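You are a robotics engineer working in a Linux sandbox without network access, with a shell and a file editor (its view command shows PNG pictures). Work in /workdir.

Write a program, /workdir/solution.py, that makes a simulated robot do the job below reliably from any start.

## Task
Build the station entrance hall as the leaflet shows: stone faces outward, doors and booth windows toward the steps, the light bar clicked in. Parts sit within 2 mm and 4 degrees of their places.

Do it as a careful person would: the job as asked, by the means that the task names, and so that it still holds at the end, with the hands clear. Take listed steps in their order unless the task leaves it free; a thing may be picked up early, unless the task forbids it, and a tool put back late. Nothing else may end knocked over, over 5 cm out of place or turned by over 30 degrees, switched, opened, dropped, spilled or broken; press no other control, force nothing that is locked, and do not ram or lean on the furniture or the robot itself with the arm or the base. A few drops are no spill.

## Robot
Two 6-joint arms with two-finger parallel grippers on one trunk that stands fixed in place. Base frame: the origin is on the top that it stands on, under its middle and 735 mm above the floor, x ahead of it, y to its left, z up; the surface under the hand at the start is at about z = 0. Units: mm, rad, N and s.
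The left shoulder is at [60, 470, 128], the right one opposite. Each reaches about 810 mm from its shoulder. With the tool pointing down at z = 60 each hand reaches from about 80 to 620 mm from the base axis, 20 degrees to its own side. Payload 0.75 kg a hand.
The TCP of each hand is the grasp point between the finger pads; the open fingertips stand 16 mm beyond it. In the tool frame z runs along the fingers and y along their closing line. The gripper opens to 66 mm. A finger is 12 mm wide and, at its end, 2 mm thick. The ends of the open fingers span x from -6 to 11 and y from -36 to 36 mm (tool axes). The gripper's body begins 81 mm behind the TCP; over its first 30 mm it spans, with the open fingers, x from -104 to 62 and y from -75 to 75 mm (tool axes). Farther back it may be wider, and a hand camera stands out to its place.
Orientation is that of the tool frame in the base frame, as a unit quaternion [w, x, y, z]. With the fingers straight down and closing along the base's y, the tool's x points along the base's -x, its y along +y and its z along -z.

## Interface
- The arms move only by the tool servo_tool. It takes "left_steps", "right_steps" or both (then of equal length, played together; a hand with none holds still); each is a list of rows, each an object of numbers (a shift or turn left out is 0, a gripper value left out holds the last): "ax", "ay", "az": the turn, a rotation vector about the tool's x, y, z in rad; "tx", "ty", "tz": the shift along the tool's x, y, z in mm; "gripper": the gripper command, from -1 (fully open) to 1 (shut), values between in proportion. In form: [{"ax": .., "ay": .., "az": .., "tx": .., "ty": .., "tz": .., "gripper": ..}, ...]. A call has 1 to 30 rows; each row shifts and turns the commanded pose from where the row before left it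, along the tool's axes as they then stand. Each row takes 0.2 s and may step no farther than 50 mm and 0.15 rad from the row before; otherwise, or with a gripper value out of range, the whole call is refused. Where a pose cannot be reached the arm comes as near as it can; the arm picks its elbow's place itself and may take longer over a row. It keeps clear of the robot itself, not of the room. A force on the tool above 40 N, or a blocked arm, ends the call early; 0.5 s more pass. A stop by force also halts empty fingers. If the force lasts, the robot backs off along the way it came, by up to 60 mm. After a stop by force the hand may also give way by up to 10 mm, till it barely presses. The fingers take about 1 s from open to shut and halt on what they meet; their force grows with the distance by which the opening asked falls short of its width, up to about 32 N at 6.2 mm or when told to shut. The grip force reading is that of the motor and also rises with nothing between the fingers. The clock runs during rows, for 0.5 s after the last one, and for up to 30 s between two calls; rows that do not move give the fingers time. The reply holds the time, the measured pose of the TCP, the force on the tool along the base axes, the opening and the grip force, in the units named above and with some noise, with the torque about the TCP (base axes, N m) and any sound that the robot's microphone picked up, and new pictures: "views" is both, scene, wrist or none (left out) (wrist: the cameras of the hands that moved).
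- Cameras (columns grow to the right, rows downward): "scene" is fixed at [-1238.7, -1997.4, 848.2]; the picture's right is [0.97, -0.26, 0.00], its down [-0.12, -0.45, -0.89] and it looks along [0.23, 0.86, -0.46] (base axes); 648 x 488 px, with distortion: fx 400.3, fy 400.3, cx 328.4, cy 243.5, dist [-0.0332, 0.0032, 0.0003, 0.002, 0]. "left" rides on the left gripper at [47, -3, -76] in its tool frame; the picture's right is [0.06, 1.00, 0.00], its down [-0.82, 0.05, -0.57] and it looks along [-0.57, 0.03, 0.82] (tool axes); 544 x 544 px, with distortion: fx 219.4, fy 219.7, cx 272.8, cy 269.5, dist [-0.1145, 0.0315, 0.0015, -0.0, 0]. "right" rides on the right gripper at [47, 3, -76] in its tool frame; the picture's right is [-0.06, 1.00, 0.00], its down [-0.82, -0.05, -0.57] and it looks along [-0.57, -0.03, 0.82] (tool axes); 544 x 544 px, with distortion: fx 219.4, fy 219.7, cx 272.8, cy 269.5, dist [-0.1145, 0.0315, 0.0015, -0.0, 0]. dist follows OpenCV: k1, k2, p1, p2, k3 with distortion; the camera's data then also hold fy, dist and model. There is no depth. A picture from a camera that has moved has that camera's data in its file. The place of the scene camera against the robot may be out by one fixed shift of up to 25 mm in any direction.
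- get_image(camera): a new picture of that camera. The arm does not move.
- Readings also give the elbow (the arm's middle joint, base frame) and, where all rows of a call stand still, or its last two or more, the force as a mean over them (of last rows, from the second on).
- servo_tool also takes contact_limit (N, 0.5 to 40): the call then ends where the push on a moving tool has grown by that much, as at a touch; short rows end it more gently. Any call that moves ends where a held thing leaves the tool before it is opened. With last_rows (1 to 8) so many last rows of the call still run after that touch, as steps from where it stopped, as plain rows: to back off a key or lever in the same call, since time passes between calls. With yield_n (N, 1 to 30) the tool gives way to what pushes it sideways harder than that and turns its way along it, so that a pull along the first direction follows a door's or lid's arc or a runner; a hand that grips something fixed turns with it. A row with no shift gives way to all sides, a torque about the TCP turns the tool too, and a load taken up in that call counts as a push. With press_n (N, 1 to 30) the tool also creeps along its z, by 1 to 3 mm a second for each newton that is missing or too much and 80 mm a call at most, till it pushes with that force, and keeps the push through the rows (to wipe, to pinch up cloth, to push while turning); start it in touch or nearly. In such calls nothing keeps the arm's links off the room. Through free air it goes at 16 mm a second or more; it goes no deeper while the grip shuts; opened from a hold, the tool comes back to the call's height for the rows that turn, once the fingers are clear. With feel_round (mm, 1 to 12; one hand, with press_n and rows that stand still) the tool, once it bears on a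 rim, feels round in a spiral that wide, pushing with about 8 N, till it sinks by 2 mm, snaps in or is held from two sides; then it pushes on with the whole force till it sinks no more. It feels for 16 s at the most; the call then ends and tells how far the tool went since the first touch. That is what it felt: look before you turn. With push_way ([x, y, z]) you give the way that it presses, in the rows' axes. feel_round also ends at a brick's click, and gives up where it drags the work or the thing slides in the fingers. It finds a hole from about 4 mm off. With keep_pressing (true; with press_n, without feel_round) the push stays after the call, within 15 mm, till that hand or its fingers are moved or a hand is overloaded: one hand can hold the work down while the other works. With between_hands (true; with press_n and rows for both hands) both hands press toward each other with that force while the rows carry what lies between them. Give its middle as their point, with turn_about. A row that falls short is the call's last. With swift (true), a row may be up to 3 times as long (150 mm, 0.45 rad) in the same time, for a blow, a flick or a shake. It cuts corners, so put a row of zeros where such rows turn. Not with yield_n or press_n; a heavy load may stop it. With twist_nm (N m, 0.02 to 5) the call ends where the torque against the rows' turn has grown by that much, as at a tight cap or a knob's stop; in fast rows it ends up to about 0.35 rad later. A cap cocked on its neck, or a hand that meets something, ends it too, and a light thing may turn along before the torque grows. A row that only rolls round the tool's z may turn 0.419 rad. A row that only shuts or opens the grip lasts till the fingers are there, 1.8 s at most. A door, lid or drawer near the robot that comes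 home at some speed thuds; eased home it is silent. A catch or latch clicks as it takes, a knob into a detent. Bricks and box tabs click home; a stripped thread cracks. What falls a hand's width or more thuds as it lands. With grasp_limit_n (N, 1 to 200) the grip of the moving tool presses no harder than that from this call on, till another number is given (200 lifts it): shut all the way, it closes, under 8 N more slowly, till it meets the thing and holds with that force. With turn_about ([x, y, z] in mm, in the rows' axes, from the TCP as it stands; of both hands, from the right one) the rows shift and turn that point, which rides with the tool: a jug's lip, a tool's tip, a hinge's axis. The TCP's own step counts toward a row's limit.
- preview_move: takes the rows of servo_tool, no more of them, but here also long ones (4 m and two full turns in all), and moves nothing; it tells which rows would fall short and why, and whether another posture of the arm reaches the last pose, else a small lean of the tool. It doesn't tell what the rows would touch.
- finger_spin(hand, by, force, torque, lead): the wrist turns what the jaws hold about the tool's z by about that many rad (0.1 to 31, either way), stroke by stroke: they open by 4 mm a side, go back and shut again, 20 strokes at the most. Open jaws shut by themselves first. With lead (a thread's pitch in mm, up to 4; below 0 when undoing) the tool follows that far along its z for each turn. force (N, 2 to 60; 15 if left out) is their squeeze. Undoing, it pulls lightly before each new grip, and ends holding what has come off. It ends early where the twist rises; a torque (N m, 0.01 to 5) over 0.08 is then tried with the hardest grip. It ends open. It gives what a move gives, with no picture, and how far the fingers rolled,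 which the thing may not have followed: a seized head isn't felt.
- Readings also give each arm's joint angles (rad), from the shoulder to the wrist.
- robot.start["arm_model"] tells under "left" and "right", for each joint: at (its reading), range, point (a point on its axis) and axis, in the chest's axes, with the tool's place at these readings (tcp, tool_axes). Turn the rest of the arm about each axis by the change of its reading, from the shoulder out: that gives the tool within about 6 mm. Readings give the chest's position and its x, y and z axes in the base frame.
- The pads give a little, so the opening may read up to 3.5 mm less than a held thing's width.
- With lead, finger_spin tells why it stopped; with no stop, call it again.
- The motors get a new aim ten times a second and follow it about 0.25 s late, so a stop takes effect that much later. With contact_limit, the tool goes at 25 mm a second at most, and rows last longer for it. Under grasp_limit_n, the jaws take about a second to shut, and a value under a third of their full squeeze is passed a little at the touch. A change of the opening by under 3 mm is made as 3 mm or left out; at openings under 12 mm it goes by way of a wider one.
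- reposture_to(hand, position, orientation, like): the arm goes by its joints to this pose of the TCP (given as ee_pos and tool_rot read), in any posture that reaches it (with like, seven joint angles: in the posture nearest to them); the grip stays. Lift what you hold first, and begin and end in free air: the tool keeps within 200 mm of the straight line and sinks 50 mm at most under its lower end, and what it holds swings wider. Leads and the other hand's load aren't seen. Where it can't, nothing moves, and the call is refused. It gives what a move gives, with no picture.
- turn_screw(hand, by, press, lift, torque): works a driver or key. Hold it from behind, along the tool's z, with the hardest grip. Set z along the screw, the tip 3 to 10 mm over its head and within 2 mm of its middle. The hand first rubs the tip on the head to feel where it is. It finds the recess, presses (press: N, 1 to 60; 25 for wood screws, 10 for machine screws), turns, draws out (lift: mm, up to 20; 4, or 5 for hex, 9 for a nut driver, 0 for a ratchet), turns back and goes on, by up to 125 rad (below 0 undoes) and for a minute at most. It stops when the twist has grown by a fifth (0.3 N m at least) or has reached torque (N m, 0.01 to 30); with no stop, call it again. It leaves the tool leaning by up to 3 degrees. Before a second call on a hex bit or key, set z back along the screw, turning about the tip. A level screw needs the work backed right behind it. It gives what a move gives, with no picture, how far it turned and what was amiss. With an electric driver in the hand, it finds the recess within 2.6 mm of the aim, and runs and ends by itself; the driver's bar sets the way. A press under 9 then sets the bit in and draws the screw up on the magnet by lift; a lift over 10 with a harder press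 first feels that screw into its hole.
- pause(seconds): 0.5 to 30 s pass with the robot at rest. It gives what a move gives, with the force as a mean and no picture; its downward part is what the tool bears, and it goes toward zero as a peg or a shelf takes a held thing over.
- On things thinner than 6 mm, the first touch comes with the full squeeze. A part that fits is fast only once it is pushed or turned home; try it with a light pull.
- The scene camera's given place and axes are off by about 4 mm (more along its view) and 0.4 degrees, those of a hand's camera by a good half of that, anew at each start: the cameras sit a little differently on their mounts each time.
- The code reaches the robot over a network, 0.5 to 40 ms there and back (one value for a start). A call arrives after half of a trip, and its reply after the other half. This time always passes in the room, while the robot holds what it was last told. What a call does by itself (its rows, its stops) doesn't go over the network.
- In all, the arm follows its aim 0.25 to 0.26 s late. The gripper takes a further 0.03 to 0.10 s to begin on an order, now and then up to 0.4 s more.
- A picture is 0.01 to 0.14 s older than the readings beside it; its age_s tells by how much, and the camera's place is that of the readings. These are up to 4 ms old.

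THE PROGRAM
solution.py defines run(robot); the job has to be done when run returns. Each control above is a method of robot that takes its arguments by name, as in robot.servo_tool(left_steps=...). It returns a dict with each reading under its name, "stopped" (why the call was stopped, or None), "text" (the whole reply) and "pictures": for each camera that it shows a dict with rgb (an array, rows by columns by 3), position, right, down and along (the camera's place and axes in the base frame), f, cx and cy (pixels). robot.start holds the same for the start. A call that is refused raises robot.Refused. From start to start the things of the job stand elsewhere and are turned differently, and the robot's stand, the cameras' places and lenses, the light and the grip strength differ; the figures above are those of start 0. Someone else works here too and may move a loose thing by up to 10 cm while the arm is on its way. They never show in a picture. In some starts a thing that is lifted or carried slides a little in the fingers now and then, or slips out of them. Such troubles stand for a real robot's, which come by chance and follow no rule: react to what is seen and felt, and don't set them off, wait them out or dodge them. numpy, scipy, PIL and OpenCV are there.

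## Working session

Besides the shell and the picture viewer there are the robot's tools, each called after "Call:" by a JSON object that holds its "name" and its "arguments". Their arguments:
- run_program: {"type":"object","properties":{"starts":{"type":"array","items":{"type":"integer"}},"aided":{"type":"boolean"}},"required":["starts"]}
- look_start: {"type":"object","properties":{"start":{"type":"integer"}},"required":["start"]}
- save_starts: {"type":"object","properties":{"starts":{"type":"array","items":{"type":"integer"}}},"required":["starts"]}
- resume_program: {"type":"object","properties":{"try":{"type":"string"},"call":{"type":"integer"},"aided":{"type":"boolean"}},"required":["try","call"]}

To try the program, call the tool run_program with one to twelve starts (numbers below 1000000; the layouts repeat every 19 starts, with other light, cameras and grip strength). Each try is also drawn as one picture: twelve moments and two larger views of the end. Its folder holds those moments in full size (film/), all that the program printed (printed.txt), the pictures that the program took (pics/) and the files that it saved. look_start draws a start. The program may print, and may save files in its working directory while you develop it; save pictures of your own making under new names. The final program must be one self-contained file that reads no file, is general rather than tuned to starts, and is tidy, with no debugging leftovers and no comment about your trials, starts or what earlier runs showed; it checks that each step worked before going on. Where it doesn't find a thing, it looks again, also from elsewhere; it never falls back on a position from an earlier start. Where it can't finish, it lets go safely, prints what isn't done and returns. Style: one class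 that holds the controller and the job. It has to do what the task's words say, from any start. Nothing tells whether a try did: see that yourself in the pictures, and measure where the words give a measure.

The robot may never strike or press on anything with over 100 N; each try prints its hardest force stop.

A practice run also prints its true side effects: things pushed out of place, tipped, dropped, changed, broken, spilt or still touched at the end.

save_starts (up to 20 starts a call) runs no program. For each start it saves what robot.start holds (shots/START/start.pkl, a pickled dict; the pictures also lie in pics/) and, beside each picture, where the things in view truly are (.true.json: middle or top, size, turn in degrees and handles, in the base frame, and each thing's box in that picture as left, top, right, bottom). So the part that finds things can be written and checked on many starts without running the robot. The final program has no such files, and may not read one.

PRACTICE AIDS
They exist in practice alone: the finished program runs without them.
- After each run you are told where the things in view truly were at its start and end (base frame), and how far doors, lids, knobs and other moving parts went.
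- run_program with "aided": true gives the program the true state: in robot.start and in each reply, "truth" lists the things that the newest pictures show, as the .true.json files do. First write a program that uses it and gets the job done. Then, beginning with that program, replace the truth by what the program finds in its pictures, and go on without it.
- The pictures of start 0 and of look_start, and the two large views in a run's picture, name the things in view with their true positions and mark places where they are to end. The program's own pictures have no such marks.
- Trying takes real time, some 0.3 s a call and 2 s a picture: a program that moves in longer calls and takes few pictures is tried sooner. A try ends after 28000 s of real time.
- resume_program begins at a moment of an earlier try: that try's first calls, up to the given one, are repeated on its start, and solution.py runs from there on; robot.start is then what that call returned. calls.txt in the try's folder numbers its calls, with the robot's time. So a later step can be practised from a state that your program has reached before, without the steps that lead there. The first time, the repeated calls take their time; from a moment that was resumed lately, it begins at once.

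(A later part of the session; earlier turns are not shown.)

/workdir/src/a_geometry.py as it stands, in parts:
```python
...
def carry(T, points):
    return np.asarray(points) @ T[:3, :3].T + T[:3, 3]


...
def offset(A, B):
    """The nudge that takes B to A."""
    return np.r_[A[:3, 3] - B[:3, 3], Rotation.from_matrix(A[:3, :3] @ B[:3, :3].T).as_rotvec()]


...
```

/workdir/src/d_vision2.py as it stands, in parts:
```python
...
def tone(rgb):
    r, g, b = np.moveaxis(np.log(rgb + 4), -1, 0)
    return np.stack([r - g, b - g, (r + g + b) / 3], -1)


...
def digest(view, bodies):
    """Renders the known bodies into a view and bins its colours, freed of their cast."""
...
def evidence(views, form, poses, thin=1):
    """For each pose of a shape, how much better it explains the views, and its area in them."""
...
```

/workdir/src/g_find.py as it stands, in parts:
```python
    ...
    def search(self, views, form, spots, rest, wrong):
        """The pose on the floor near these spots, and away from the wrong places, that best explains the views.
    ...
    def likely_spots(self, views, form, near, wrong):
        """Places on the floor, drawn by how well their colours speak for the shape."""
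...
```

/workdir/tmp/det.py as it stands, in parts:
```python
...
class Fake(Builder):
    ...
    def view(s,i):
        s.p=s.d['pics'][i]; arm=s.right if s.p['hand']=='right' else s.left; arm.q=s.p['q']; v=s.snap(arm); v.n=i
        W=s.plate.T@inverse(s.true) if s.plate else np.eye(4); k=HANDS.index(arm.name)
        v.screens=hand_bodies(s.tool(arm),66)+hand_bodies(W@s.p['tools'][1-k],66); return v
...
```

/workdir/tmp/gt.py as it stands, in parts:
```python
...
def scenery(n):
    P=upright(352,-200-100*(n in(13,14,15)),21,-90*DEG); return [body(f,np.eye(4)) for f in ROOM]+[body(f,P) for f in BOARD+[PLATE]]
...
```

```bash
cd /workdir && cat src/i_handle.py src/j_job.py dev/lab.py tmp/det.py tmp/pl.py dev/data.py
```

```text
    # ---- choosing a grip

    def way_in(self, arm, T, grip):
        """The readings from above down to a grip on a part at T, or None."""
        G = T @ inverse(grip.hold)
        if G[2, 2] > -0.45 or abs(G[2, 1]) > 0.5:
            return None
        up = Z - G[2, 1] * G[:3, 1]
        path = [self.readings_for(arm, shifted(G, up * height)) for height in (0, 13, 26, HOVER)]
        return None if any(q is None for q in path) else path[::-1]

    def access(self, arm, thing, T, grip):
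        """What it costs to have the hand at a grip on the thing at T; infinite where it can't be."""
        path = self.way_in(arm, T, grip)
        if path is None:
            return np.inf
        limbs = [self.limbs(arm, q, grip.opening) for q in path]
        fingers, rest = (np.array([cloud(bodies[k]) for bodies in limbs]) for k in (slice(1, 3), slice(0, 4, 3)))
        obstacles = self.obstacles(arm, thing)
        low = [b for b in obstacles if carry(b.T, b.shape.box)[:, 2].max() < PLATE_TOP + 3 and not hasattr(b, 'done')]
        if clearance(fingers[-1:], low)[0] < 0.8:
            return np.inf
        beside = clearance(fingers, [b for b in obstacles if all(b is not floor for floor in low)]).min()
        above = clearance(rest, obstacles).min() if beside > 2 else 0
        return 6 / beside + 20 / above + 4 * max(0.7 - path[0][2], 0) if above > 5 else np.inf

    def spare_places(self, thing, rest):
        """Poses with the rotation rest, turned about z, in which a thing would stand free on the floor."""
        form = thing.shape
        spots = np.mgrid[130:461:22.0, -560:101:22.0, 0:1].reshape(3, -1).T
        spots[:, 2] = self.floor(spots)
        obstacles = [b for b in self.scenery + self.things
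                     if b is not thing and b.shape is not ROOM[0] and b.shape is not MAT_BOARD]
        poses = np.array([shifted(frame(spot, R), -R @ form.middle)
                          for R in (spin(Z * yaw) @ rest for yaw in np.arange(0, 360, 30) * DEG) for spot in spots])
        poses = self.grounded(form, poses)
        outlines = (form.middle + (form.probes[::len(form.probes) // 60 + 1] - form.middle))
        clouds = outlines @ poses[:, :3, :3].transpose(0, 2, 1) + poses[:, None, :3, 3]
        floors = np.concatenate([self.floor(clouds + 8 * v) for v in (X, -X, Y, -Y)], 1)
        room = clearance(clouds, obstacles, 45.0) * (np.ptp(floors, axis=1) == 0)
        order = np.argsort(nearness(poses[:, :3, 3], (220, -230, 0)) / 8 - room + self.random.uniform(0, 12, len(room)))
        return poses[order[room[order] > 14]]

    def plans(self, thing, goals):
        """Ways to bring a thing to one of the goals, or else nearer: arm, grip, pose, and whether it is a goal."""
        grips, ends, starts = self.grips[thing.shape.name], {}, {}

        def end(grip):
            if id(grip) not in ends:
                ends[id(grip)] = min(((self.access(self.right, thing, T, grip), T) for T in goals), key=lambda e: e[0])
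            return ends[id(grip)]

        def start(arm, grip):
            if (arm.name, id(grip)) not in starts:
                starts[arm.name, id(grip)] = self.access(arm, thing, thing.T, grip)
            return starts[arm.name, id(grip)]

        def best(costed, count):
            found = islice(((cost + grip.cost, grip) for cost, grip in costed if cost < np.inf), count)
            return [grip for _, grip in sorted(found, key=lambda pair: pair[0])]

        fine = [grip for grip in grips if grip.cost < 4]
        for grip in best(((start(self.right, g) + end(g)[0], g) for g in fine if start(self.right, g) < np.inf), 16):
            yield self.right, grip, end(grip)[1], True
        finals = best(((end(g)[0], g) for g in fine), 24)
        for rest in (0 * X, X, Y, -X, -Y):
            places = self.spare_places(thing, spin(rest * np.pi / 2))[:150]
            for arm in self.arms:
                self.park(self.other(arm))
                for grip in best(((start(arm, g), g) for g in grips if (spin(rest * np.pi / 2) @ g.hold[2, :3])[2] < -0.45), 10):
                    for T in places:
                        if self.access(arm, thing, T, grip) < np.inf and (
                                rest.any() or any(self.access(self.right, thing, T, g) < np.inf for g in finals)):
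                            yield arm, grip, T, False
                            break

    # ---- handling

    def bring(self, arm, T, step=10, **options):
        """Takes the held part straight to T."""
        stopped = self.glide(arm, T @ inverse(arm.hold), step, **options)
        if arm.opening < 0.55 * arm.width:
            raise Trouble(f'the {arm.held.shape.name} has left the fingers')
        return stopped

    def take(self, arm, thing, grip):
        """Picks a thing up; False if the hand finds no way to it."""
        path = self.way_in(arm, thing.T, grip)
        self.park(self.other(arm))
        self.grip(arm, grip.opening)
        if not self.travel(arm, path[0], path[1:]):
            return False
        for height in (13, 0):
            view, level = self.snap(arm), thing.T[2, 2] > 0.9999
            self.refine([view], thing, tightness((4, 4, 2), (0.5, 0.5, 3) if level else 3), FAR if height else NEAR)
            if thing.share < 0.35:
                raise Trouble(f'the {thing.shape.name} is no longer where it was')
            G = thing.T @ inverse(grip.hold)
            self.glide(arm, shifted(G, (Z - G[2, 1] * G[:3, 1]) * height), 10, rest=1)
        if np.linalg.norm(offset(self.tool(arm), G)[:3]) > 1.3:
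            self.glide(arm, G, rest=1, touching=True)
        hold = inverse(self.tool(arm)) @ thing.T
        self.grip(arm, 0)
        if not -6 < arm.opening - grip.width < 2.5 or arm.opening < 2:
            raise Trouble(f'the fingers did not get hold of the {thing.shape.name}')
        square = spin(np.cross(hold[:3, :3] @ grip.axis, Y)) @ hold[:3, :3]
        arm.pinch = carry(hold, grip.point) * (1, 0, 1)
        arm.held, arm.hold, arm.width, arm.gap = thing, frame(arm.pinch - square @ grip.point, square), arm.opening, grip.opening
        self.bring(arm, shifted(self.tool(arm) @ arm.hold, Z * 25))
        return True

    def gauge(self, thing, arms, info, base=None):
        """Measures a thing against the plate and the placed parts, with these arms' cameras."""
        views = [self.snap(arm) for arm in arms]
        anchors = [self.plate] + [other for other in self.things if other.done]
        thing.prior, thing.info = thing.T, info
        if base is not None and base is not self.plate:
            base.info = tightness(0.6, 0.3)
        lines = fit(views, [thing] + anchors, self.scenery + self.things, FAR)
        for item in [thing] + anchors:
            item.info = None
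        for view in views:
            weights = np.concatenate([[]] + [l.weight for l in lines if l.view is view and l.thing is not thing])
            if len(weights) > 200 and weights.mean() > 0.55:
                self.learn(view)
        return thing.share > 0.4

    def gauge_held(self, arm, arms, base=None):
        thing, tool = arm.held, self.tool(arm)
        about = np.eye(6)
        about[:3, 3:] = -skew(carry(tool, arm.pinch) - thing.T[:3, 3])
        about = np.kron(np.eye(2), tool[:3, :3].T) @ about
        if not self.gauge(thing, arms, about.T @ tightness((3, 2, 3), (1.5, 5, 2)) @ about, base):
            raise Trouble(f'the {thing.shape.name} cannot be made out in the hand')
        arm.hold = inverse(self.tool(arm)) @ thing.T

    def watch(self, thing):
        """Brings the left camera to where it sees the thing best; returns the arms that see it."""
        target, spots = carry(thing.T, thing.shape.middle * (1, 1, 0.5)), []
        for q, place in self.viewpoints(self.left, target, (270, 320, 380, 450), None, (35, 50, 65)):
            if self.room(self.left, [q])[0] > 25:
                view = self.blank(self.left, q)
                line = outline(view, thing, self.scenery + self.things)
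                spots.append(((1 / line.depth).sum(), q))
        for score, q in sorted(spots, key=lambda spot: -spot[0])[:4]:
            if score > 0 and self.travel(self.left, q):
                return self.arms
        return [self.right]

    def carry_to(self, arm, T):
        q = self.readings_for(arm, T @ inverse(arm.hold))
        if q is None or not self.travel(arm, q):
            raise Trouble(f'there is no clear way for the {arm.held.shape.name}')

    def release(self, arm):
        """Eases the arm, opens the fingers and draws them off upward."""
        self.send(arm, [arm.q + FRICTION_MIDDLE])
        self.grip(arm, arm.gap)
        arm.held = None
        self.glide(arm, shifted(self.tool(arm), Z * 30), 8)

    def set_down(self, arm, T):
        self.carry_to(arm, shifted(T, Z * 20))
        self.gauge_held(arm, [arm])
        self.bring(arm, shifted(T, Z * 5), rest=1)
        self.bring(arm, shifted(T, -Z * 2), 3, rest=1, touching=True)
        arm.held.T = self.grounded(arm.held.shape, arm.held.T[None])[0]
        self.release(arm)

    def seat(self, step, base, turn):
        """Sets the part in the right hand into its place on the base, and lets it go."""
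        arm, thing = self.right, self.right.held

        def goal(height):
            return shifted(base.T @ turn, Z * height)

        entries = [shifted(goal(step.depth + 12), base.T[:3, 1] * aside) for aside in (0, -9, 9)]
        room = clearance(np.array([carry(T, thing.shape.probes) for T in entries]), self.obstacles(arm), 9.0)
        self.carry_to(arm, entries[room.argmax()])
        arms = self.watch(thing)
        self.gauge_held(arm, arms, base)
        self.bring(arm, shifted(entries[room.argmax()], -Z * 6))
        for _ in range(5):
            self.bring(arm, goal(step.depth + 4), rest=1)
            self.gauge_held(arm, arms, base)
            for _ in range(6):
                self.bring(arm, goal(step.depth - 1.5), rest=1, touching=True)
                aside, above, _ = misfit(step.form, thing.T, goal(0))
                if aside < 0.8 or above < step.depth - 1.2:
                    self.bring(arm, goal(-2), 3, rest=1, touching=True)
                    break
                self.bring(arm, goal(step.depth + 3))
            self.gauge_held(arm, arms, base)
            aside, above, tilt = misfit(step.form, thing.T, goal(0))
            if aside < 1.5 and above < 2 and tilt < 3:
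                self.release(arm)
                thing.T = goal(0)
                self.gauge(thing, arms, tightness(2, 2))
                aside, above, tilt = misfit(step.form, thing.T, goal(0))
                if thing.share < 0.4 or aside > 1.8 or above > 1.8 or tilt > 3:
                    raise Trouble(f'the {step.form.name} has not stayed in its place')
                thing.T = thing.prior = goal(0)
                thing.done = True
                return
            self.bring(arm, shifted(thing.T, Z * max(step.depth + 3 - above, 3)))
        raise Trouble(f'the {step.form.name} does not go into its place')

    # ---- the job

    def recover(self):
        """After a trouble: puts down what is still held, and takes both hands out of the way."""
        for arm in self.arms:
            if arm.held is not None and arm.opening < 0.55 * arm.width:
                self.forget(arm.held)
                arm.held = None
            if arm.held is None and arm.opening < 40:
                self.grip(arm, arm.opening + 2 * FINGER_GAP + 3)
            if self.room(arm, [arm.q])[0] < 10:
                self.glide(arm, shifted(self.tool(arm), Z * 25), 8)
        for arm in self.arms:
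            if arm.held is not None:
                self.park(self.other(arm))
                grip = Record(hold=arm.hold, opening=arm.gap)
                places = (T for rest in (0 * X, X, Y, -X, -Y) for T in self.spare_places(arm.held, spin(rest * np.pi / 2))[:150]
                          if self.access(arm, arm.held, T, grip) < np.inf)
                for T in islice(places, 1):
                    self.set_down(arm, T)

    def install(self, step):
        """Carries out one step of the leaflet, by way of spare places where a part needs another grip."""
        base = next(thing for thing in [self.plate] + self.things if thing.shape is step.base)
        for _ in range(8):
            try:
                self.recover()
                self.park(self.left)
                thing = self.loose(step.form)
                self.park(self.left)
                for arm, grip, T, final in islice(self.plans(thing, turns_of(step.form, base.T @ step.place)), 40):
                    if self.take(arm, thing, grip):
                        break
                else:
                    raise Trouble(f'no grip is found for the {step.form.name}')
                if final:
                    self.seat(step, base, inverse(base.T) @ T)
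                    return True
                self.set_down(arm, T)
            except Trouble as trouble:
                print(f'Trying again: {trouble}.')
        return False

    def build(self):
        self.set_up()
        for step in STEPS:
            if not self.install(step):
                print('not done', step.form.name)
                break
        for arm in self.arms[::-1]:
            self.park(arm)


def run(robot):
    Builder(robot).build()
"""experiment harness around src/*"""
import glob,pickle,sys,time
exec(''.join(open(f).read() for f in sorted(glob.glob('/workdir/src/[a-y]_*.py'))))
np.set_printoptions(precision=2,suppress=True,linewidth=170)
def d6(x): return np.r_[x[:3],np.degrees(x[3:])].round(2)
def overlay(view,lines,s=3,pad=25,box=None):
    L=[l for l in lines if l.view is view]
    U=[project(view.lens,carry(inverse(view.T)@l.thing.T,l.points)) for l in L]
    if box is None:
        A=np.vstack(U) if U else np.array([[0,0],[544,544]]); box=np.clip(np.r_[A.min(0)-pad,A.max(0)+pad],0,544)
    x0,y0,x1,y1=[int(v) for v in box]
    im=cv2.resize(np.ascontiguousarray(view.image[y0:y1,x0:x1,::-1]).astype(np.uint8),None,fx=s,fy=s,interpolation=cv2.INTER_CUBIC)
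    for l,u in zip(L,U):
        for p,w in zip(((u-[x0,y0]+.5)*s-.5).round().astype(int),l.weight):
            cv2.circle(im,(int(p[0]),int(p[1])),1 if s>2 else 0,(0,255,0) if w>.4 else (0,0,255),-1)
    return np.ascontiguousarray(im[::-1,::-1])
def coarse(view,thing,others):
    line=find_edges(outline(view,thing,others),36,8); best=[]
    for a,b,c in product(np.arange(-.14,.141,.015),np.arange(-.14,.141,.015),(-.05,0,.05)):
        best.append((agreement(line,inverse(view.T@frame(R=spin(np.array([a,b,c]))))@thing.T,2.5)[1].sum(),a,b,c))
    view.T=view.T@frame(R=spin(np.array(max(best)[1:])))
class Lab(Builder):
    def __init__(s,robot,dy=0):
        super().__init__(robot); s.dy=dy; s.pics=[]; s.log=[]; s.n=0
        s.plate=body(PLATE,upright(352,-200+dy,21,-90*DEG)); s.fixed=[s.plate]
        s.scenery+=[body(f,s.plate.T) for f in BOARD]+[s.plate]; s.ground=s.scenery[:-1]
    def read(s,reply):
        super().read(reply)
        if hasattr(s,'log'): s.log.append(dict(q=[a.q for a in s.arms],aim=[a.aim for a in s.arms],rep={k:v for k,v in reply.items() if k!='pictures'}))
        if reply['stopped']: print('   STOP',reply['stopped'])
    def snap(s,arm,tag=''):
        v=super().snap(arm); v.n=len(s.pics)
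        s.pics.append(dict(rgb=v.image.astype(np.uint8),hand=arm.name,q=arm.q,T=v.T,info=v.info,tag=tag,tools=[s.tool(a) for a in s.arms],openings=[a.opening for a in s.arms],lens=v.lens,view=v)); return v
    def save(s):
        for p in s.pics:
            if 'view' in p: p['Tfit']=p.pop('view').T
        pickle.dump(dict(pics=s.pics,log=s.log,arms=[{k:v for k,v in vars(a).items() if k!='held'} for a in s.arms]),open('data.pkl','wb'))
    def looking(s,arm,target,dist,R,u=0,v=-.5):
        return frame(np.array(target,float)-R@carry(s.eye(arm),np.array([u,v,1])*dist),R)
    def fix(s,arm,tag='cal'):
        v=s.snap(arm,tag); rough=np.sqrt(np.diag(np.linalg.inv(v.info))[3:]).max()/DEG
        if rough>1: coarse(v,s.plate,s.ground)
        fit([v],s.fixed,s.ground,FAR if rough>.3 else NEAR)
        print('fix',arm.name,v.n,'rough %.2f share %.2f n %d'%(rough,v.share,v.count),d6(offset(v.T,v.prior)))
        if v.share>.6: s.learn(v)
        return v
    def calibrate(s):
        a=s.right; c=s.plate.T[:3,3]
        for yaw,pitch,dist,u in((0,0,260,0),(20,5,220,.2),(60,15,200,-.2),(120,0,200,0),(170,-15,210,0),(60,-15,230,.3),(-30,15,200,0),(-70,0,190,-.2),(0,25,240,0),(0,-10,180,0)):
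            try: s.swing(a,s.looking(a,c,dist,downward(yaw*DEG,pitch*DEG),u),rest=1)
            except Trouble: print('skip',yaw,pitch); continue
            s.fix(a)
        print('errors',np.degrees(a.errors[:12]),d6(a.errors[12:18]),d6(a.errors[18:]))
    def settle(s,arm,goal,tries=4,mm=.3,deg=.1,say=True):
        out=[]
        for i in range(tries):
            s.glide(arm,goal,10,rest=1); e=d6(offset(s.tool(arm),goal)); out.append((np.linalg.norm(e[:3]).round(2),np.linalg.norm(e[3:]).round(2)))
            if out[-1][0]<mm and out[-1][1]<deg: break
        if say: print('  settle',' '.join('%.2f/%.2f'%o for o in out))
    def park(s): s.swing(s.left,frame((260,290,230),downward(-60*DEG,30*DEG)))
    def observer(s,target,dist=340,az=-65,down=33):
        """left camera looks at target"""
        l=s.left
        s.swing(l,s.looking(l,target,dist,downward(az*DEG,(90-down-8)*DEG),0,-.5),rest=1)
    def calibrate_left(s):
        for dist,az,down in((350,-65,48),(330,-55,42),(340,-75,40),(340,-65,33)):
            s.observer(s.plate.T[:3,3],dist,az,down); s.fix(s.left)
    def socket(s,x,y,turn=0,z=-5): return s.plate.T@upright(x,y,z,turn*DEG)
    def measure(s,form,inhand,arms,name,loose=(3,3),stages=None):
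        r=s.right; th=body(form,s.tool(r)@inhand,tightness(*loose)); V=[s.snap(a,name) for a in arms]
        L=fit(V,[th]+s.fixed,s.ground,stages or FAR)
        new=s.eye(r)@inverse(V[0].T)@th.T
        print(name,[v.n for v in V],'share %.2f n %d'%(th.share,th.count),'cam',d6(offset(V[0].T,V[0].prior)),'change',d6(offset(th.T,s.tool(r)@inhand)),'sd',d6(np.sqrt(np.diag(th.spread))))
        for v in V:
            u=project(v.lens,carry(inverse(v.T)@th.T,form.corners)); cv2.imwrite('o%03d.png'%v.n,overlay(v,L,3,box=np.clip(np.r_[u.min(0)-40,u.max(0)+40],0,544)))
        return th,V,new
    def feel(s,arm,press,radius,**kw):
        t0=s.reply['clock']; T0=s.tool(arm)
        s.read(s.robot.servo_tool(**{arm.name+'_steps':[{'tz':0.}]*2},press_n=press,push_way=list(map(float,-Z@T0[:3,:3])),**({'feel_round':radius} if radius else {}),**kw))
        arm.aim=arm.q+FRICTION_MIDDLE
        print('  feel %.1fs'%(s.reply['clock']-t0),d6(offset(s.tool(arm),T0)),'F',arm.force,'|',s.note())
    def note(s): return ' / '.join(x for x in s.reply['text'].split('\n') if not x.startswith(('left_','right_','clock','chest','truth','right joints','left joints')))[:400]
    def truth(s,name):
        r=s.robot.get_image(camera='right')
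        return [(t['centre'],t['yaw'],t['tilt'],t['foot_top_z']) for t in r['truth'] if name in t['name']] if isinstance(r.get('truth'),list) else r.get('truth')
    def tr(s,name,near):
        c=[t for t in s.reply.get('truth',[]) if name in t['name']]
        if not c: return None
        t=min(c,key=lambda t:np.linalg.norm(np.array(t['centre'][:2])-near[:2])); return t['centre'][:2],t['yaw'],t['tilt'],t['foot_top_z'][0]
    def take(s,T,depth,yaw,pitch,opening,dx=0,dy=0,lift=60,back=.6,force=200):
        r=s.right; R=downward(yaw*DEG,pitch*DEG); G=frame(carry(T,(dx,dy,depth))-16*R[:,2],R)
        s.park(); s.glide(r,frame((*s.tool(r)[:2,3],max(200,s.tool(r)[2,3])),s.tool(r)[:3,:3])) if s.tool(r)[2,3]<190 else 0
        s.swing(r,frame((G[0,3]*.5+160,G[1,3]*.5-110,220),R)); s.grip(r,opening)
        s.swing(r,frame(G[:3,3]-R[:,2]*20+Z*40,R),rest=1); s.snap(r,'look')
        s.glide(r,shifted(G,Z*15),15,rest=1); s.glide(r,G,8,rest=1); print('at',d6(offset(s.tool(r),G)))
        T0=s.tool(r); s.grip(r,0,grasp_limit_n=force); print('grip',r.opening,s.reply['right_gripper_force'],d6(offset(s.tool(r),T0)),s.note())
        inhand=inverse(s.tool(r))@T
        s.glide(r,shifted(s.tool(r),Z*25),10); print('lifted',r.opening,r.force,s.note())
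        s.glide(r,shifted(s.tool(r),(0,-back*lift,lift)),30); return inhand
"""offline replay of a survey: plate detection, calibration, detection"""
import sys; sys.path[:0]=['dev','tmp']
from gt import *
ORDER=[ROOF,FRAME,DOOR_WALL,WINDOW_WALL,SIDE_WALL,SIDE_WALL]+[COLUMN]*6+[BAR,TURRET,BOOTH,BENCH,BENCH,DOME]
def judge(n,form,T):
    c=carry(T,form.middle); C=[t for t in TR[n] if SH.get(t['name']) is form]
    tilt=np.degrees(np.arccos(np.clip(T[2,2],-1,1)))
    if not C: return 'no truth %s yaw %.0f tilt %.0f'%(c.round(),heading(T)/DEG,tilt),False
    t=min(C,key=lambda t:np.linalg.norm(t['centre']-c)); m=360/form.turns if form is not DOME else 1e-3; dy=(heading(T)/DEG-t['yaw']+m/2)%m-m/2
    bad=np.linalg.norm(c-t['centre'])>4 or (abs(dy)>6 and t['tilt']<40) or abs(tilt-t['tilt'])>8
    return 'd %s yaw %.1f tilt %.0f/%d'%((c-t['centre']).round(1),dy,tilt,t['tilt']),bad
class Fake(Builder):
    def __init__(s,n):
        s.n=n; s.d=load(n); s.start=pickle.load(open(f'shots/{n}/start.pkl','rb')); Builder.__init__(s,s); s.true=scenery(n)[-1].T; s.rows_=[]
    def get_image(s,camera): return dict(pictures={camera:s.p})
    def view(s,i):
        s.p=s.d['pics'][i]; arm=s.right if s.p['hand']=='right' else s.left; arm.q=s.p['q']; v=s.snap(arm); v.n=i
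        W=s.plate.T@inverse(s.true) if s.plate else np.eye(4); k=HANDS.index(arm.name)
        v.screens=hand_bodies(s.tool(arm),66)+hand_bodies(W@s.p['tools'][1-k],66); return v
    def note(s,form,thing,gain,area):
        thing.text='%d %-13s area %6.0f q %5.2f share %.2f merit %.2f '%(s.n,form.name,area,gain/(area+1),thing.share,thing.merit); t,bad=judge(s.n,form,s.true@inverse(s.plate.T)@thing.T); thing.text+=t+' BAD'*bool(bad)
        print('   ',thing.text,flush=True)
    def first(s):
        v=s.view(0); ok=s.find_plate(v); print(s.n,'plate',ok and d6(offset(s.plate.T,s.true)),'%.2f'%v.share); return v
    def reg(s,v):
        ok=s.register(v); e=d6(offset(s.true@inverse(s.plate.T)@v.T,s.d['pics'][v.n]['Tfit']))
        return '%d:%s%.2f(%.0f)'%(v.n,'' if ok else 'NO',v.share,np.linalg.norm(e[:3]))
if __name__=='__main__':
  for n in map(int,sys.argv[1:]):
    b=Fake(n); t0=time.time(); V=[b.first()]; out=[]
    for i in range(1,14): V.append(b.view(i)); out.append(b.reg(V[-1]))
    print(n,' '.join(out),'%.0fs'%(time.time()-t0)); missing=list(ORDER)
    for rnd in range(2):
        for v in V: digest(v,b.scenery+b.things)
        for form in list(missing):
            th=b.locate(V,form)
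            if th:
                print(th.text,'TAKEN'); b.things.append(th); missing=[f for i,f in enumerate(missing) if i!=[g is form for g in missing].index(True)]
                for v in V: paint(v,[th])
        if rnd==0:
            out=[]
            for i in range(14,21): V.append(b.view(i)); out.append(b.reg(V[-1]))
            print(n,'left',' '.join(out),'%.0fs'%(time.time()-t0))
    print(n,'missing',[f.name for f in missing],'%.0fs'%(time.time()-t0))
import sys; sys.path[:0]=['dev','tmp']
from det import *
for n in map(int,sys.argv[1:]):
    b=Fake(n); v=b.view(0); digest(v,b.scenery); wrong=[]
    for near in (None,None,b.true):
        spots=b.likely_spots([v],PLATE,near if near is None else near[:3,3],wrong); T=b.search([v],PLATE,spots,None,wrong); g,a=evidence([v],PLATE,T[None])
        print(n,d6(offset(T,b.true))[[0,1,5]],g.round(),a.round(),(g/a).round(2))
        wrong=list(carry(T,np.mgrid[-75:76:25,-50:51:25,0:1].reshape(3,-1).T)) if near is None and not wrong else []
import glob,pickle,numpy as np
def run_of(n): return sorted(glob.glob(f'/workdir/runs/01[567]_start{n}'))[0]
def load(n): return pickle.load(open(run_of(n)+'/data.pkl','rb'))
def truth_of(d):
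    out=[]
    for e in d['log']:
        for t in e['rep'].get('truth',[]) or []:
            if not any(o['name']==t['name'] and np.linalg.norm(np.subtract(o['centre'],t['centre']))<5 for o in out): out.append(t)
    return out
```

View /workdir/start0/pics/000_scene.png

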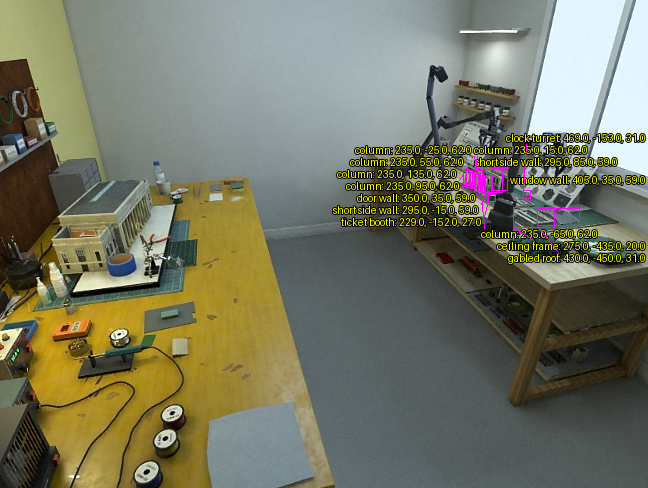

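```bash
cd /workdir && cat tmp/gt.py tmp/mont.py tmp/lg.py; cat dev/survey_probe.py; ls runs; ls runs/016_start0 runs/016_start0/* | head -60
```

```text
"""ground truth bodies per layout, refined by edge fit; pickled poses"""
import sys; sys.path[:0]=['dev','tmp']
from lab import *
from data import *
SH={'double bench':BENCH,'ticket booth':BOOTH,'window wall':WINDOW_WALL,'door wall':DOOR_WALL,'short side wall':SIDE_WALL,'column':COLUMN,'ceiling frame':FRAME,'light bar':BAR,'gabled roof':ROOF,'clock turret':TURRET,'dome':DOME}
TR=pickle.load(open('/workdir/tmp/truth.pkl','rb'))
def scenery(n):
    P=upright(352,-200-100*(n in(13,14,15)),21,-90*DEG); return [body(f,np.eye(4)) for f in ROOM]+[body(f,P) for f in BOARD+[PLATE]]
def truth_bodies(n):
    return [body(SH[t['name']],upright(*t['centre'][:2],t['foot_top_z'][0],t['yaw']*DEG),name=t['name']) for t in TR[n] if t['name'] in SH and not t['tilt']]
def views(d):
    V=[]
    for i,p in enumerate(d['pics']):
        V.append(Record(n=i,hand=p['hand'],image=p['rgb'].astype(np.float32),lens=p['lens'],T=p['Tfit'],prior=p['Tfit'],info=None,given=p['info'],screens=[b for T,o in zip(p['tools'],p['openings']) for b in hand_bodies(T,o)]))
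    return V
if __name__=='__main__':
    g=np.stack(np.meshgrid(np.arange(1,544,3.),np.arange(1,330,3.)),-1); rows=[]
    for n in range(19):
        B=scenery(n)+truth_bodies(n)
        for v in views(load(n))[3:]:
            rays=rays_of(v.lens,g.reshape(-1,2))@v.T[:3,:3].T
            reach,who,stuff,normal=cast(B+v.screens,v.T[:3,3],rays)
            key=(stuff*100+who+1+np.round(normal[:,2]*2)*10000).reshape(g.shape[:2]).astype(np.float32)
            ok=(cv2.erode(key,np.ones((2,2)))==cv2.dilate(key,np.ones((2,2)))).ravel()&(reach<520)&(stuff>1)
            rgb=v.image[1::3,1::3][:g.shape[0],:g.shape[1]].reshape(-1,3)
            kind=np.array([list(SH).index(B[w].name) if 4<=w<len(B) else -1 for w in who[ok]])
            rows.append(np.c_[np.full(ok.sum(),n),np.full(ok.sum(),v.n),stuff[ok],kind,normal[ok],rgb[ok],g.reshape(-1,2)[ok],v.T[:3,3]+rays[ok]*reach[ok,None]])
    np.save('tmp/colours.npy',np.vstack(rows).astype(np.float32))
import sys, cv2, numpy as np
def montage(files, out, cols=3, scale=1.0, rot=False):
    ims=[cv2.imread(f) for f in files]
    if rot: ims=[cv2.rotate(i,cv2.ROTATE_180) for i in ims]
    h=max(i.shape[0] for i in ims); w=max(i.shape[1] for i in ims)
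    rows=(len(ims)+cols-1)//cols
    M=np.zeros((rows*h,cols*w,3),np.uint8)
    for k,i in enumerate(ims):
        r,c=divmod(k,cols); M[r*h:r*h+i.shape[0],c*w:c*w+i.shape[1]]=i
        cv2.putText(M,'/'.join(files[k].split('/')[-3:])[-34:],(c*w+4,r*h+h-8),0,0.55,(0,255,255),1)
    if scale!=1: M=cv2.resize(M,None,fx=scale,fy=scale,interpolation=cv2.INTER_AREA if scale<1 else cv2.INTER_CUBIC)
    cv2.imwrite(out,M)
if __name__=='__main__':
    montage(sys.argv[4:],sys.argv[1],int(sys.argv[2]),float(sys.argv[3]))
import pickle,numpy as np,sys
np.set_printoptions(precision=2,suppress=True,linewidth=200)
d=pickle.load(open(sys.argv[1]+'/data.pkl','rb')); L=d['log']
for i in range(int(sys.argv[2]),min(len(L),int(sys.argv[3]))):
    r=L[i]['rep']; n=' / '.join(x for x in r['text'].split('\n') if not x.startswith(('left_','right_','clock','chest','truth','right joints','left joints')))[:330]
    print(i,r['clock'],r['right_ee_pos'],'lag',np.degrees(L[i]['aim'][0]-L[i]['q'][0]).round(1) if 0 else '',r['right_contact_force'],r['right_grip_width'],n)
import sys,os; sys.path.insert(0,'/workdir/dev')
from lab import *
def look(b,arm,target,distances,bearing=None,slants=(0,20,40),tag='survey'):
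    for q,c in b.viewpoints(arm,np.array(target,float),distances,bearing,slants):
        if b.room(arm,[q])[0]>12 and b.travel(arm,q):
            v=b.fix(arm,tag) if tag=='cal' else b.snap(arm,tag); print(tag,arm.name,v.n,target,c.round(),'%.1f'%time.process_time()); return v
    print('no view',target)
def run(robot):
    sys.stdout=open('log.txt','w',buffering=1)
    n=int(os.getcwd().split('start')[-1])%19; dy=-100*(n in(13,14,15))
    b=Lab(robot,dy); r,l=b.right,b.left; c=b.plate.T[:3,3]
    b.keep_out=[body(shape([box((40,560),(-750,900),(0,125),ANY)],500),np.eye(4))]
    try:
        b.travel(l,b.readings_for(l,frame((280,330,260),downward(-40*DEG,20*DEG))))
        look(b,r,(330,-250,0),(380,),0,tag='first'); 
        for bearing,slant,dist in ((0,10,330),(60,20,290),(120,0,270),(170,-15,270),(60,-20,280),(-30,20,280),(-80,0,260)):
            look(b,r,c,(dist,dist+40),bearing*DEG,(slant,0),'cal')
        for x,y,bearing in ((250,-480,0),(440,-470,-30),(130,-280,60),(120,-80,60),(270,-30,30),(430,-40,60)):
            look(b,r,(x,y+(dy if x>200 else 0),0),(280,320),bearing*DEG)
        b.travel(r,b.readings_for(r,frame((270,-430,260),downward(0))))
        for bearing,slant,dist in ((-65,35,390),(-45,45,370),(-85,50,360)):
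            look(b,l,c,(dist,dist+50,dist+100),bearing*DEG,(slant,55),'cal')
        for x,y,bearing in ((130,110,-60),(280,130,-90),(440,130,-30),(380,40,-90)):
            look(b,l,(x,y+(dy if x>200 else 0),0),(280,320),bearing*DEG)
    finally: b.save()
002_start1
003_start0
004_start6
005_start0
006_start10
006_start18
007_start18
008_start10
009_start10
010_start10
011_start10
012_start10
013_start10
014_start10
015_start14
016_start0
016_start1
016_start2
016_start3
016_start4
016_start5
016_start6
016_start7
016_start8
016_start9
017_start10
017_start11
017_start12
017_start13
017_start15
017_start16
017_start17
017_start18
runs/016_start0/calls.txt
runs/016_start0/data.pkl
runs/016_start0/film.png
runs/016_start0/log.txt
runs/016_start0/printed.txt
runs/016_start0/solution.py

runs/016_start0:
calls.txt
data.pkl
film
film.png
log.txt
pics
printed.txt
solution.py

runs/016_start0/film:
00_0s.png
01_5s.png
02_12s.png
03_26s.png
04_33s.png
05_40s.png
06_46s.png
07_53s.png
08_59s.png
09_73s.png
10_78s.png
11_78s.png

runs/016_start0/pics:
000_left.json
000_left.png
000_right.json
000_right.png
000_scene.json
000_scene.png
006_right.json
006_right.png
009_right.json
009_right.png
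013_right.json
013_right.png
016_right.json
016_right.png
020_right.json
020_right.png
023_right.json
023_right.png
027_right.json
027_right.png
030_right.json
030_right.png
034_right.json
034_right.png
037_right.json
037_right.png
041_right.json
041_right.png
```

```bash
cd /workdir && cat > tmp/pl.py <<'EOF'
import sys; sys.path[:0]=['dev','tmp']
from det import *
for n in map(int,sys.argv[1:]):
    b=Fake(n); v=b.view(0); digest(v,b.scenery); v.reach[v.stuff != HIDDEN] = np.inf; wrong=[]
    for k in range(3):
        spots=b.likely_spots([v],PLATE,None,wrong); T=b.search([v],PLATE,spots,None,wrong); g,a=evidence([v],PLATE,T[None])
        print(n,d6(offset(T,b.true))[[0,1,5]],g.round(),a.round(),(g/a).round(2))
        wrong+=list(carry(T,np.mgrid[-75:76:25,-50:51:25,0:1].reshape(3,-1).T))
EOF
export OMP_NUM_THREADS=1; (python3 tmp/pl.py 0 4 3 > tmp/a.txt &  python3 tmp/pl.py 7 11 14 > tmp/b.txt; wait); cat tmp/a.txt tmp/b.txt; python3 tmp/mont.py tmp/m.png 3 0.8 runs/016_start0/pics/006_right.png runs/016_start4/pics/006_right.png runs/016_start7/pics/006_right.png runs/017_start11/pics/006_right.png runs/016_start3/pics/006_right.png runs/015_start14/pics/006_right.png
```

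```text
0 [  49.37 -259.44   -0.77] [7135.] [4616.] [1.55]
0 [  64.55 -159.93  178.98] [5078.] [6028.] [0.84]
0 [ 119.81 -258.8    86.96] [3845.] [2154.] [1.79]
4 [ 100.47 -256.02    5.13] [7690.] [2843.] [2.7]
4 [  76.81 -160.6  -156.43] [5408.] [5693.] [0.95]
4 [  31.05 -256.51    2.73] [3582.] [5260.] [0.68]
3 [ 7.22 -1.86  2.27] [28000.] [7992.] [3.5]
3 [  21.97  -94.31 -164.75] [14623.] [7832.] [1.87]
3 [-64.16  -5.82  -0.51] [14174.] [8434.] [1.68]
7 [ 130.46 -379.29   30.59] [0.] [0.] [nan]
7 [  52.16 -191.09  100.38] [389.] [5602.] [0.07]
7 [   5.99 -417.52 -155.6 ] [0.] [0.] [nan]
11 [  45.26 -238.63  179.5 ] [5985.] [5558.] [1.08]
11 [ 112.78 -253.73   57.25] [2628.] [2593.] [1.01]
11 [  59.7  -141.47 -177.7 ] [3387.] [6684.] [0.51]
14 [20.76 -3.12 -1.54] [29287.] [7762.] [3.77]
14 [-50.44  -0.04  -4.12] [14108.] [8303.] [1.7]
14 [92.66 24.16 90.32] [13092.] [6844.] [1.91]/workdir/tmp/pl.py:7: RuntimeWarning: invalid value encountered in divide
  print(n,d6(offset(T,b.true))[[0,1,5]],g.round(),a.round(),(g/a).round(2))
```

View /workdir/tmp/m.png

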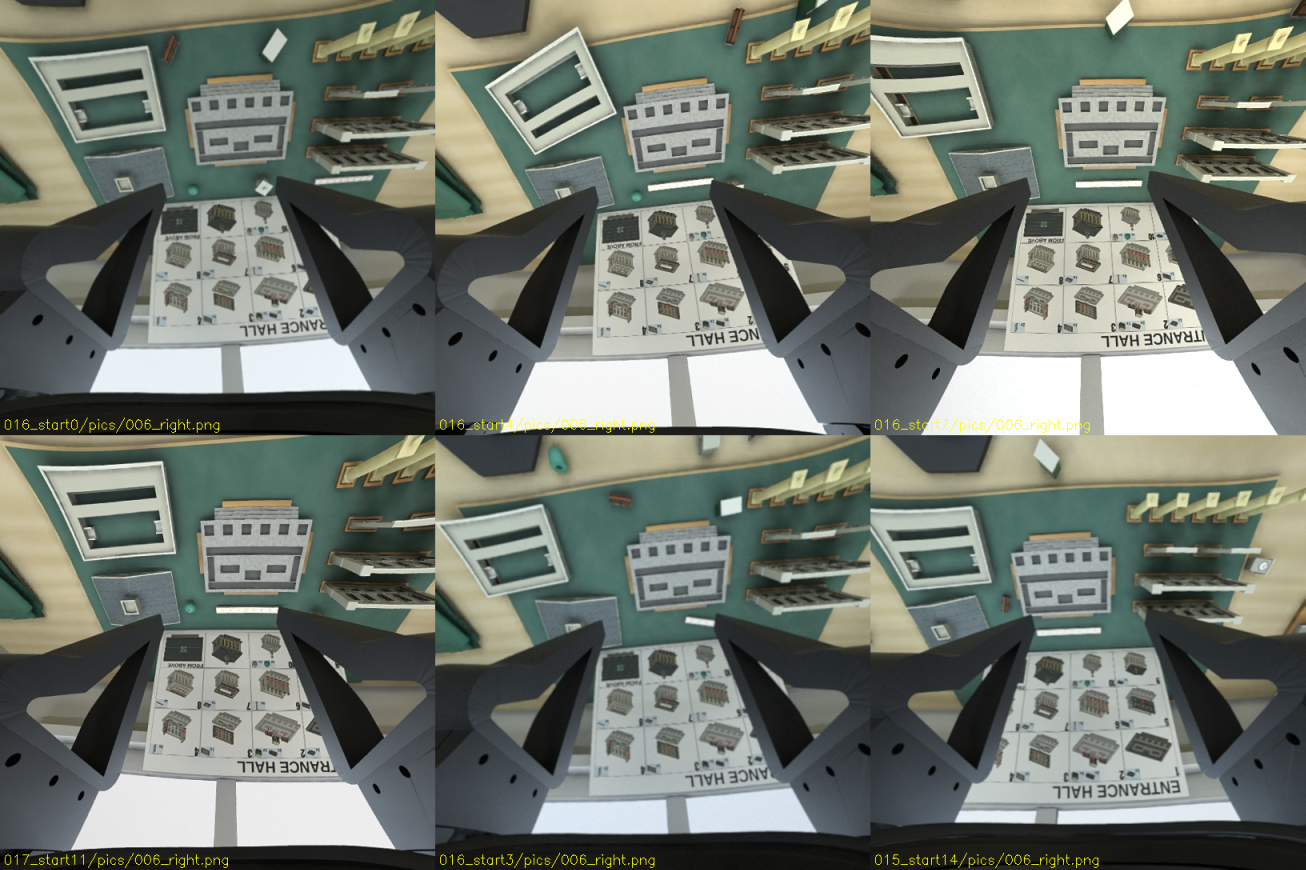

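```bash
cd /workdir && cat > tmp/pl2.py <<'EOF'
import sys; sys.path[:0]=['dev','tmp']
from det import *
for n in map(int,sys.argv[1:]):
    b=Fake(n); v=b.view(0); digest(v,b.scenery)
    tones = tone(v.image[:ROWS]); plain = np.isin(v.stuff, (MAT, TABLE))
    t = (tones[::2, ::2].reshape(-1, 3) - tone(COLOURS)[v.stuff])[plain]; t = t[(np.abs(t) < (0.2, 0.16, 0.6)).all(1)]
    a=np.median(t,0),len(t)
    v.T=b.d['pics'][0]['Tfit']; digest(v,scenery(n)); plain = np.isin(v.stuff, (MAT, TABLE))
    t = (tones[::2, ::2].reshape(-1, 3) - tone(COLOURS)[v.stuff])[plain]; t = t[(np.abs(t) < (0.2, 0.16, 0.6)).all(1)]
    print(n,a,np.median(t,0),len(t))
EOF
python3 tmp/pl2.py 0 4 7 11 3 14 1 2 5 6
```

```text
0 (array([-0.05,  0.05, -0.1 ]), 16326) [ 0.01 -0.01 -0.12] 16064
4 (array([-0.03,  0.03,  0.07]), 17830) [ 0.03 -0.02  0.07] 16771
7 (array([-0.03,  0.07,  0.07]), 18172) [ 0.04 -0.04  0.09] 19168
11 (array([-0.04,  0.09,  0.01]), 14329) [0.03 0.   0.01] 14378
3 (array([-0.03,  0.02, -0.05]), 13504) [-0.01  0.02  0.01] 18238
14 (array([-0.02,  0.01, -0.01]), 17296) [-0.01  0.02  0.03] 15470
1 (array([-0.02,  0.01,  0.1 ]), 16759) [-0.    0.01  0.12] 17034
2 (array([-0.01, -0.01, -0.18]), 16130) [ 0.01 -0.01 -0.17] 17424
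5 (array([-0.06,  0.03, -0.06]), 10840) [-0.04  0.03 -0.  ] 16352
6 (array([-0.04,  0.02,  0.02]), 13216) [0.   0.01 0.08] 15305
```

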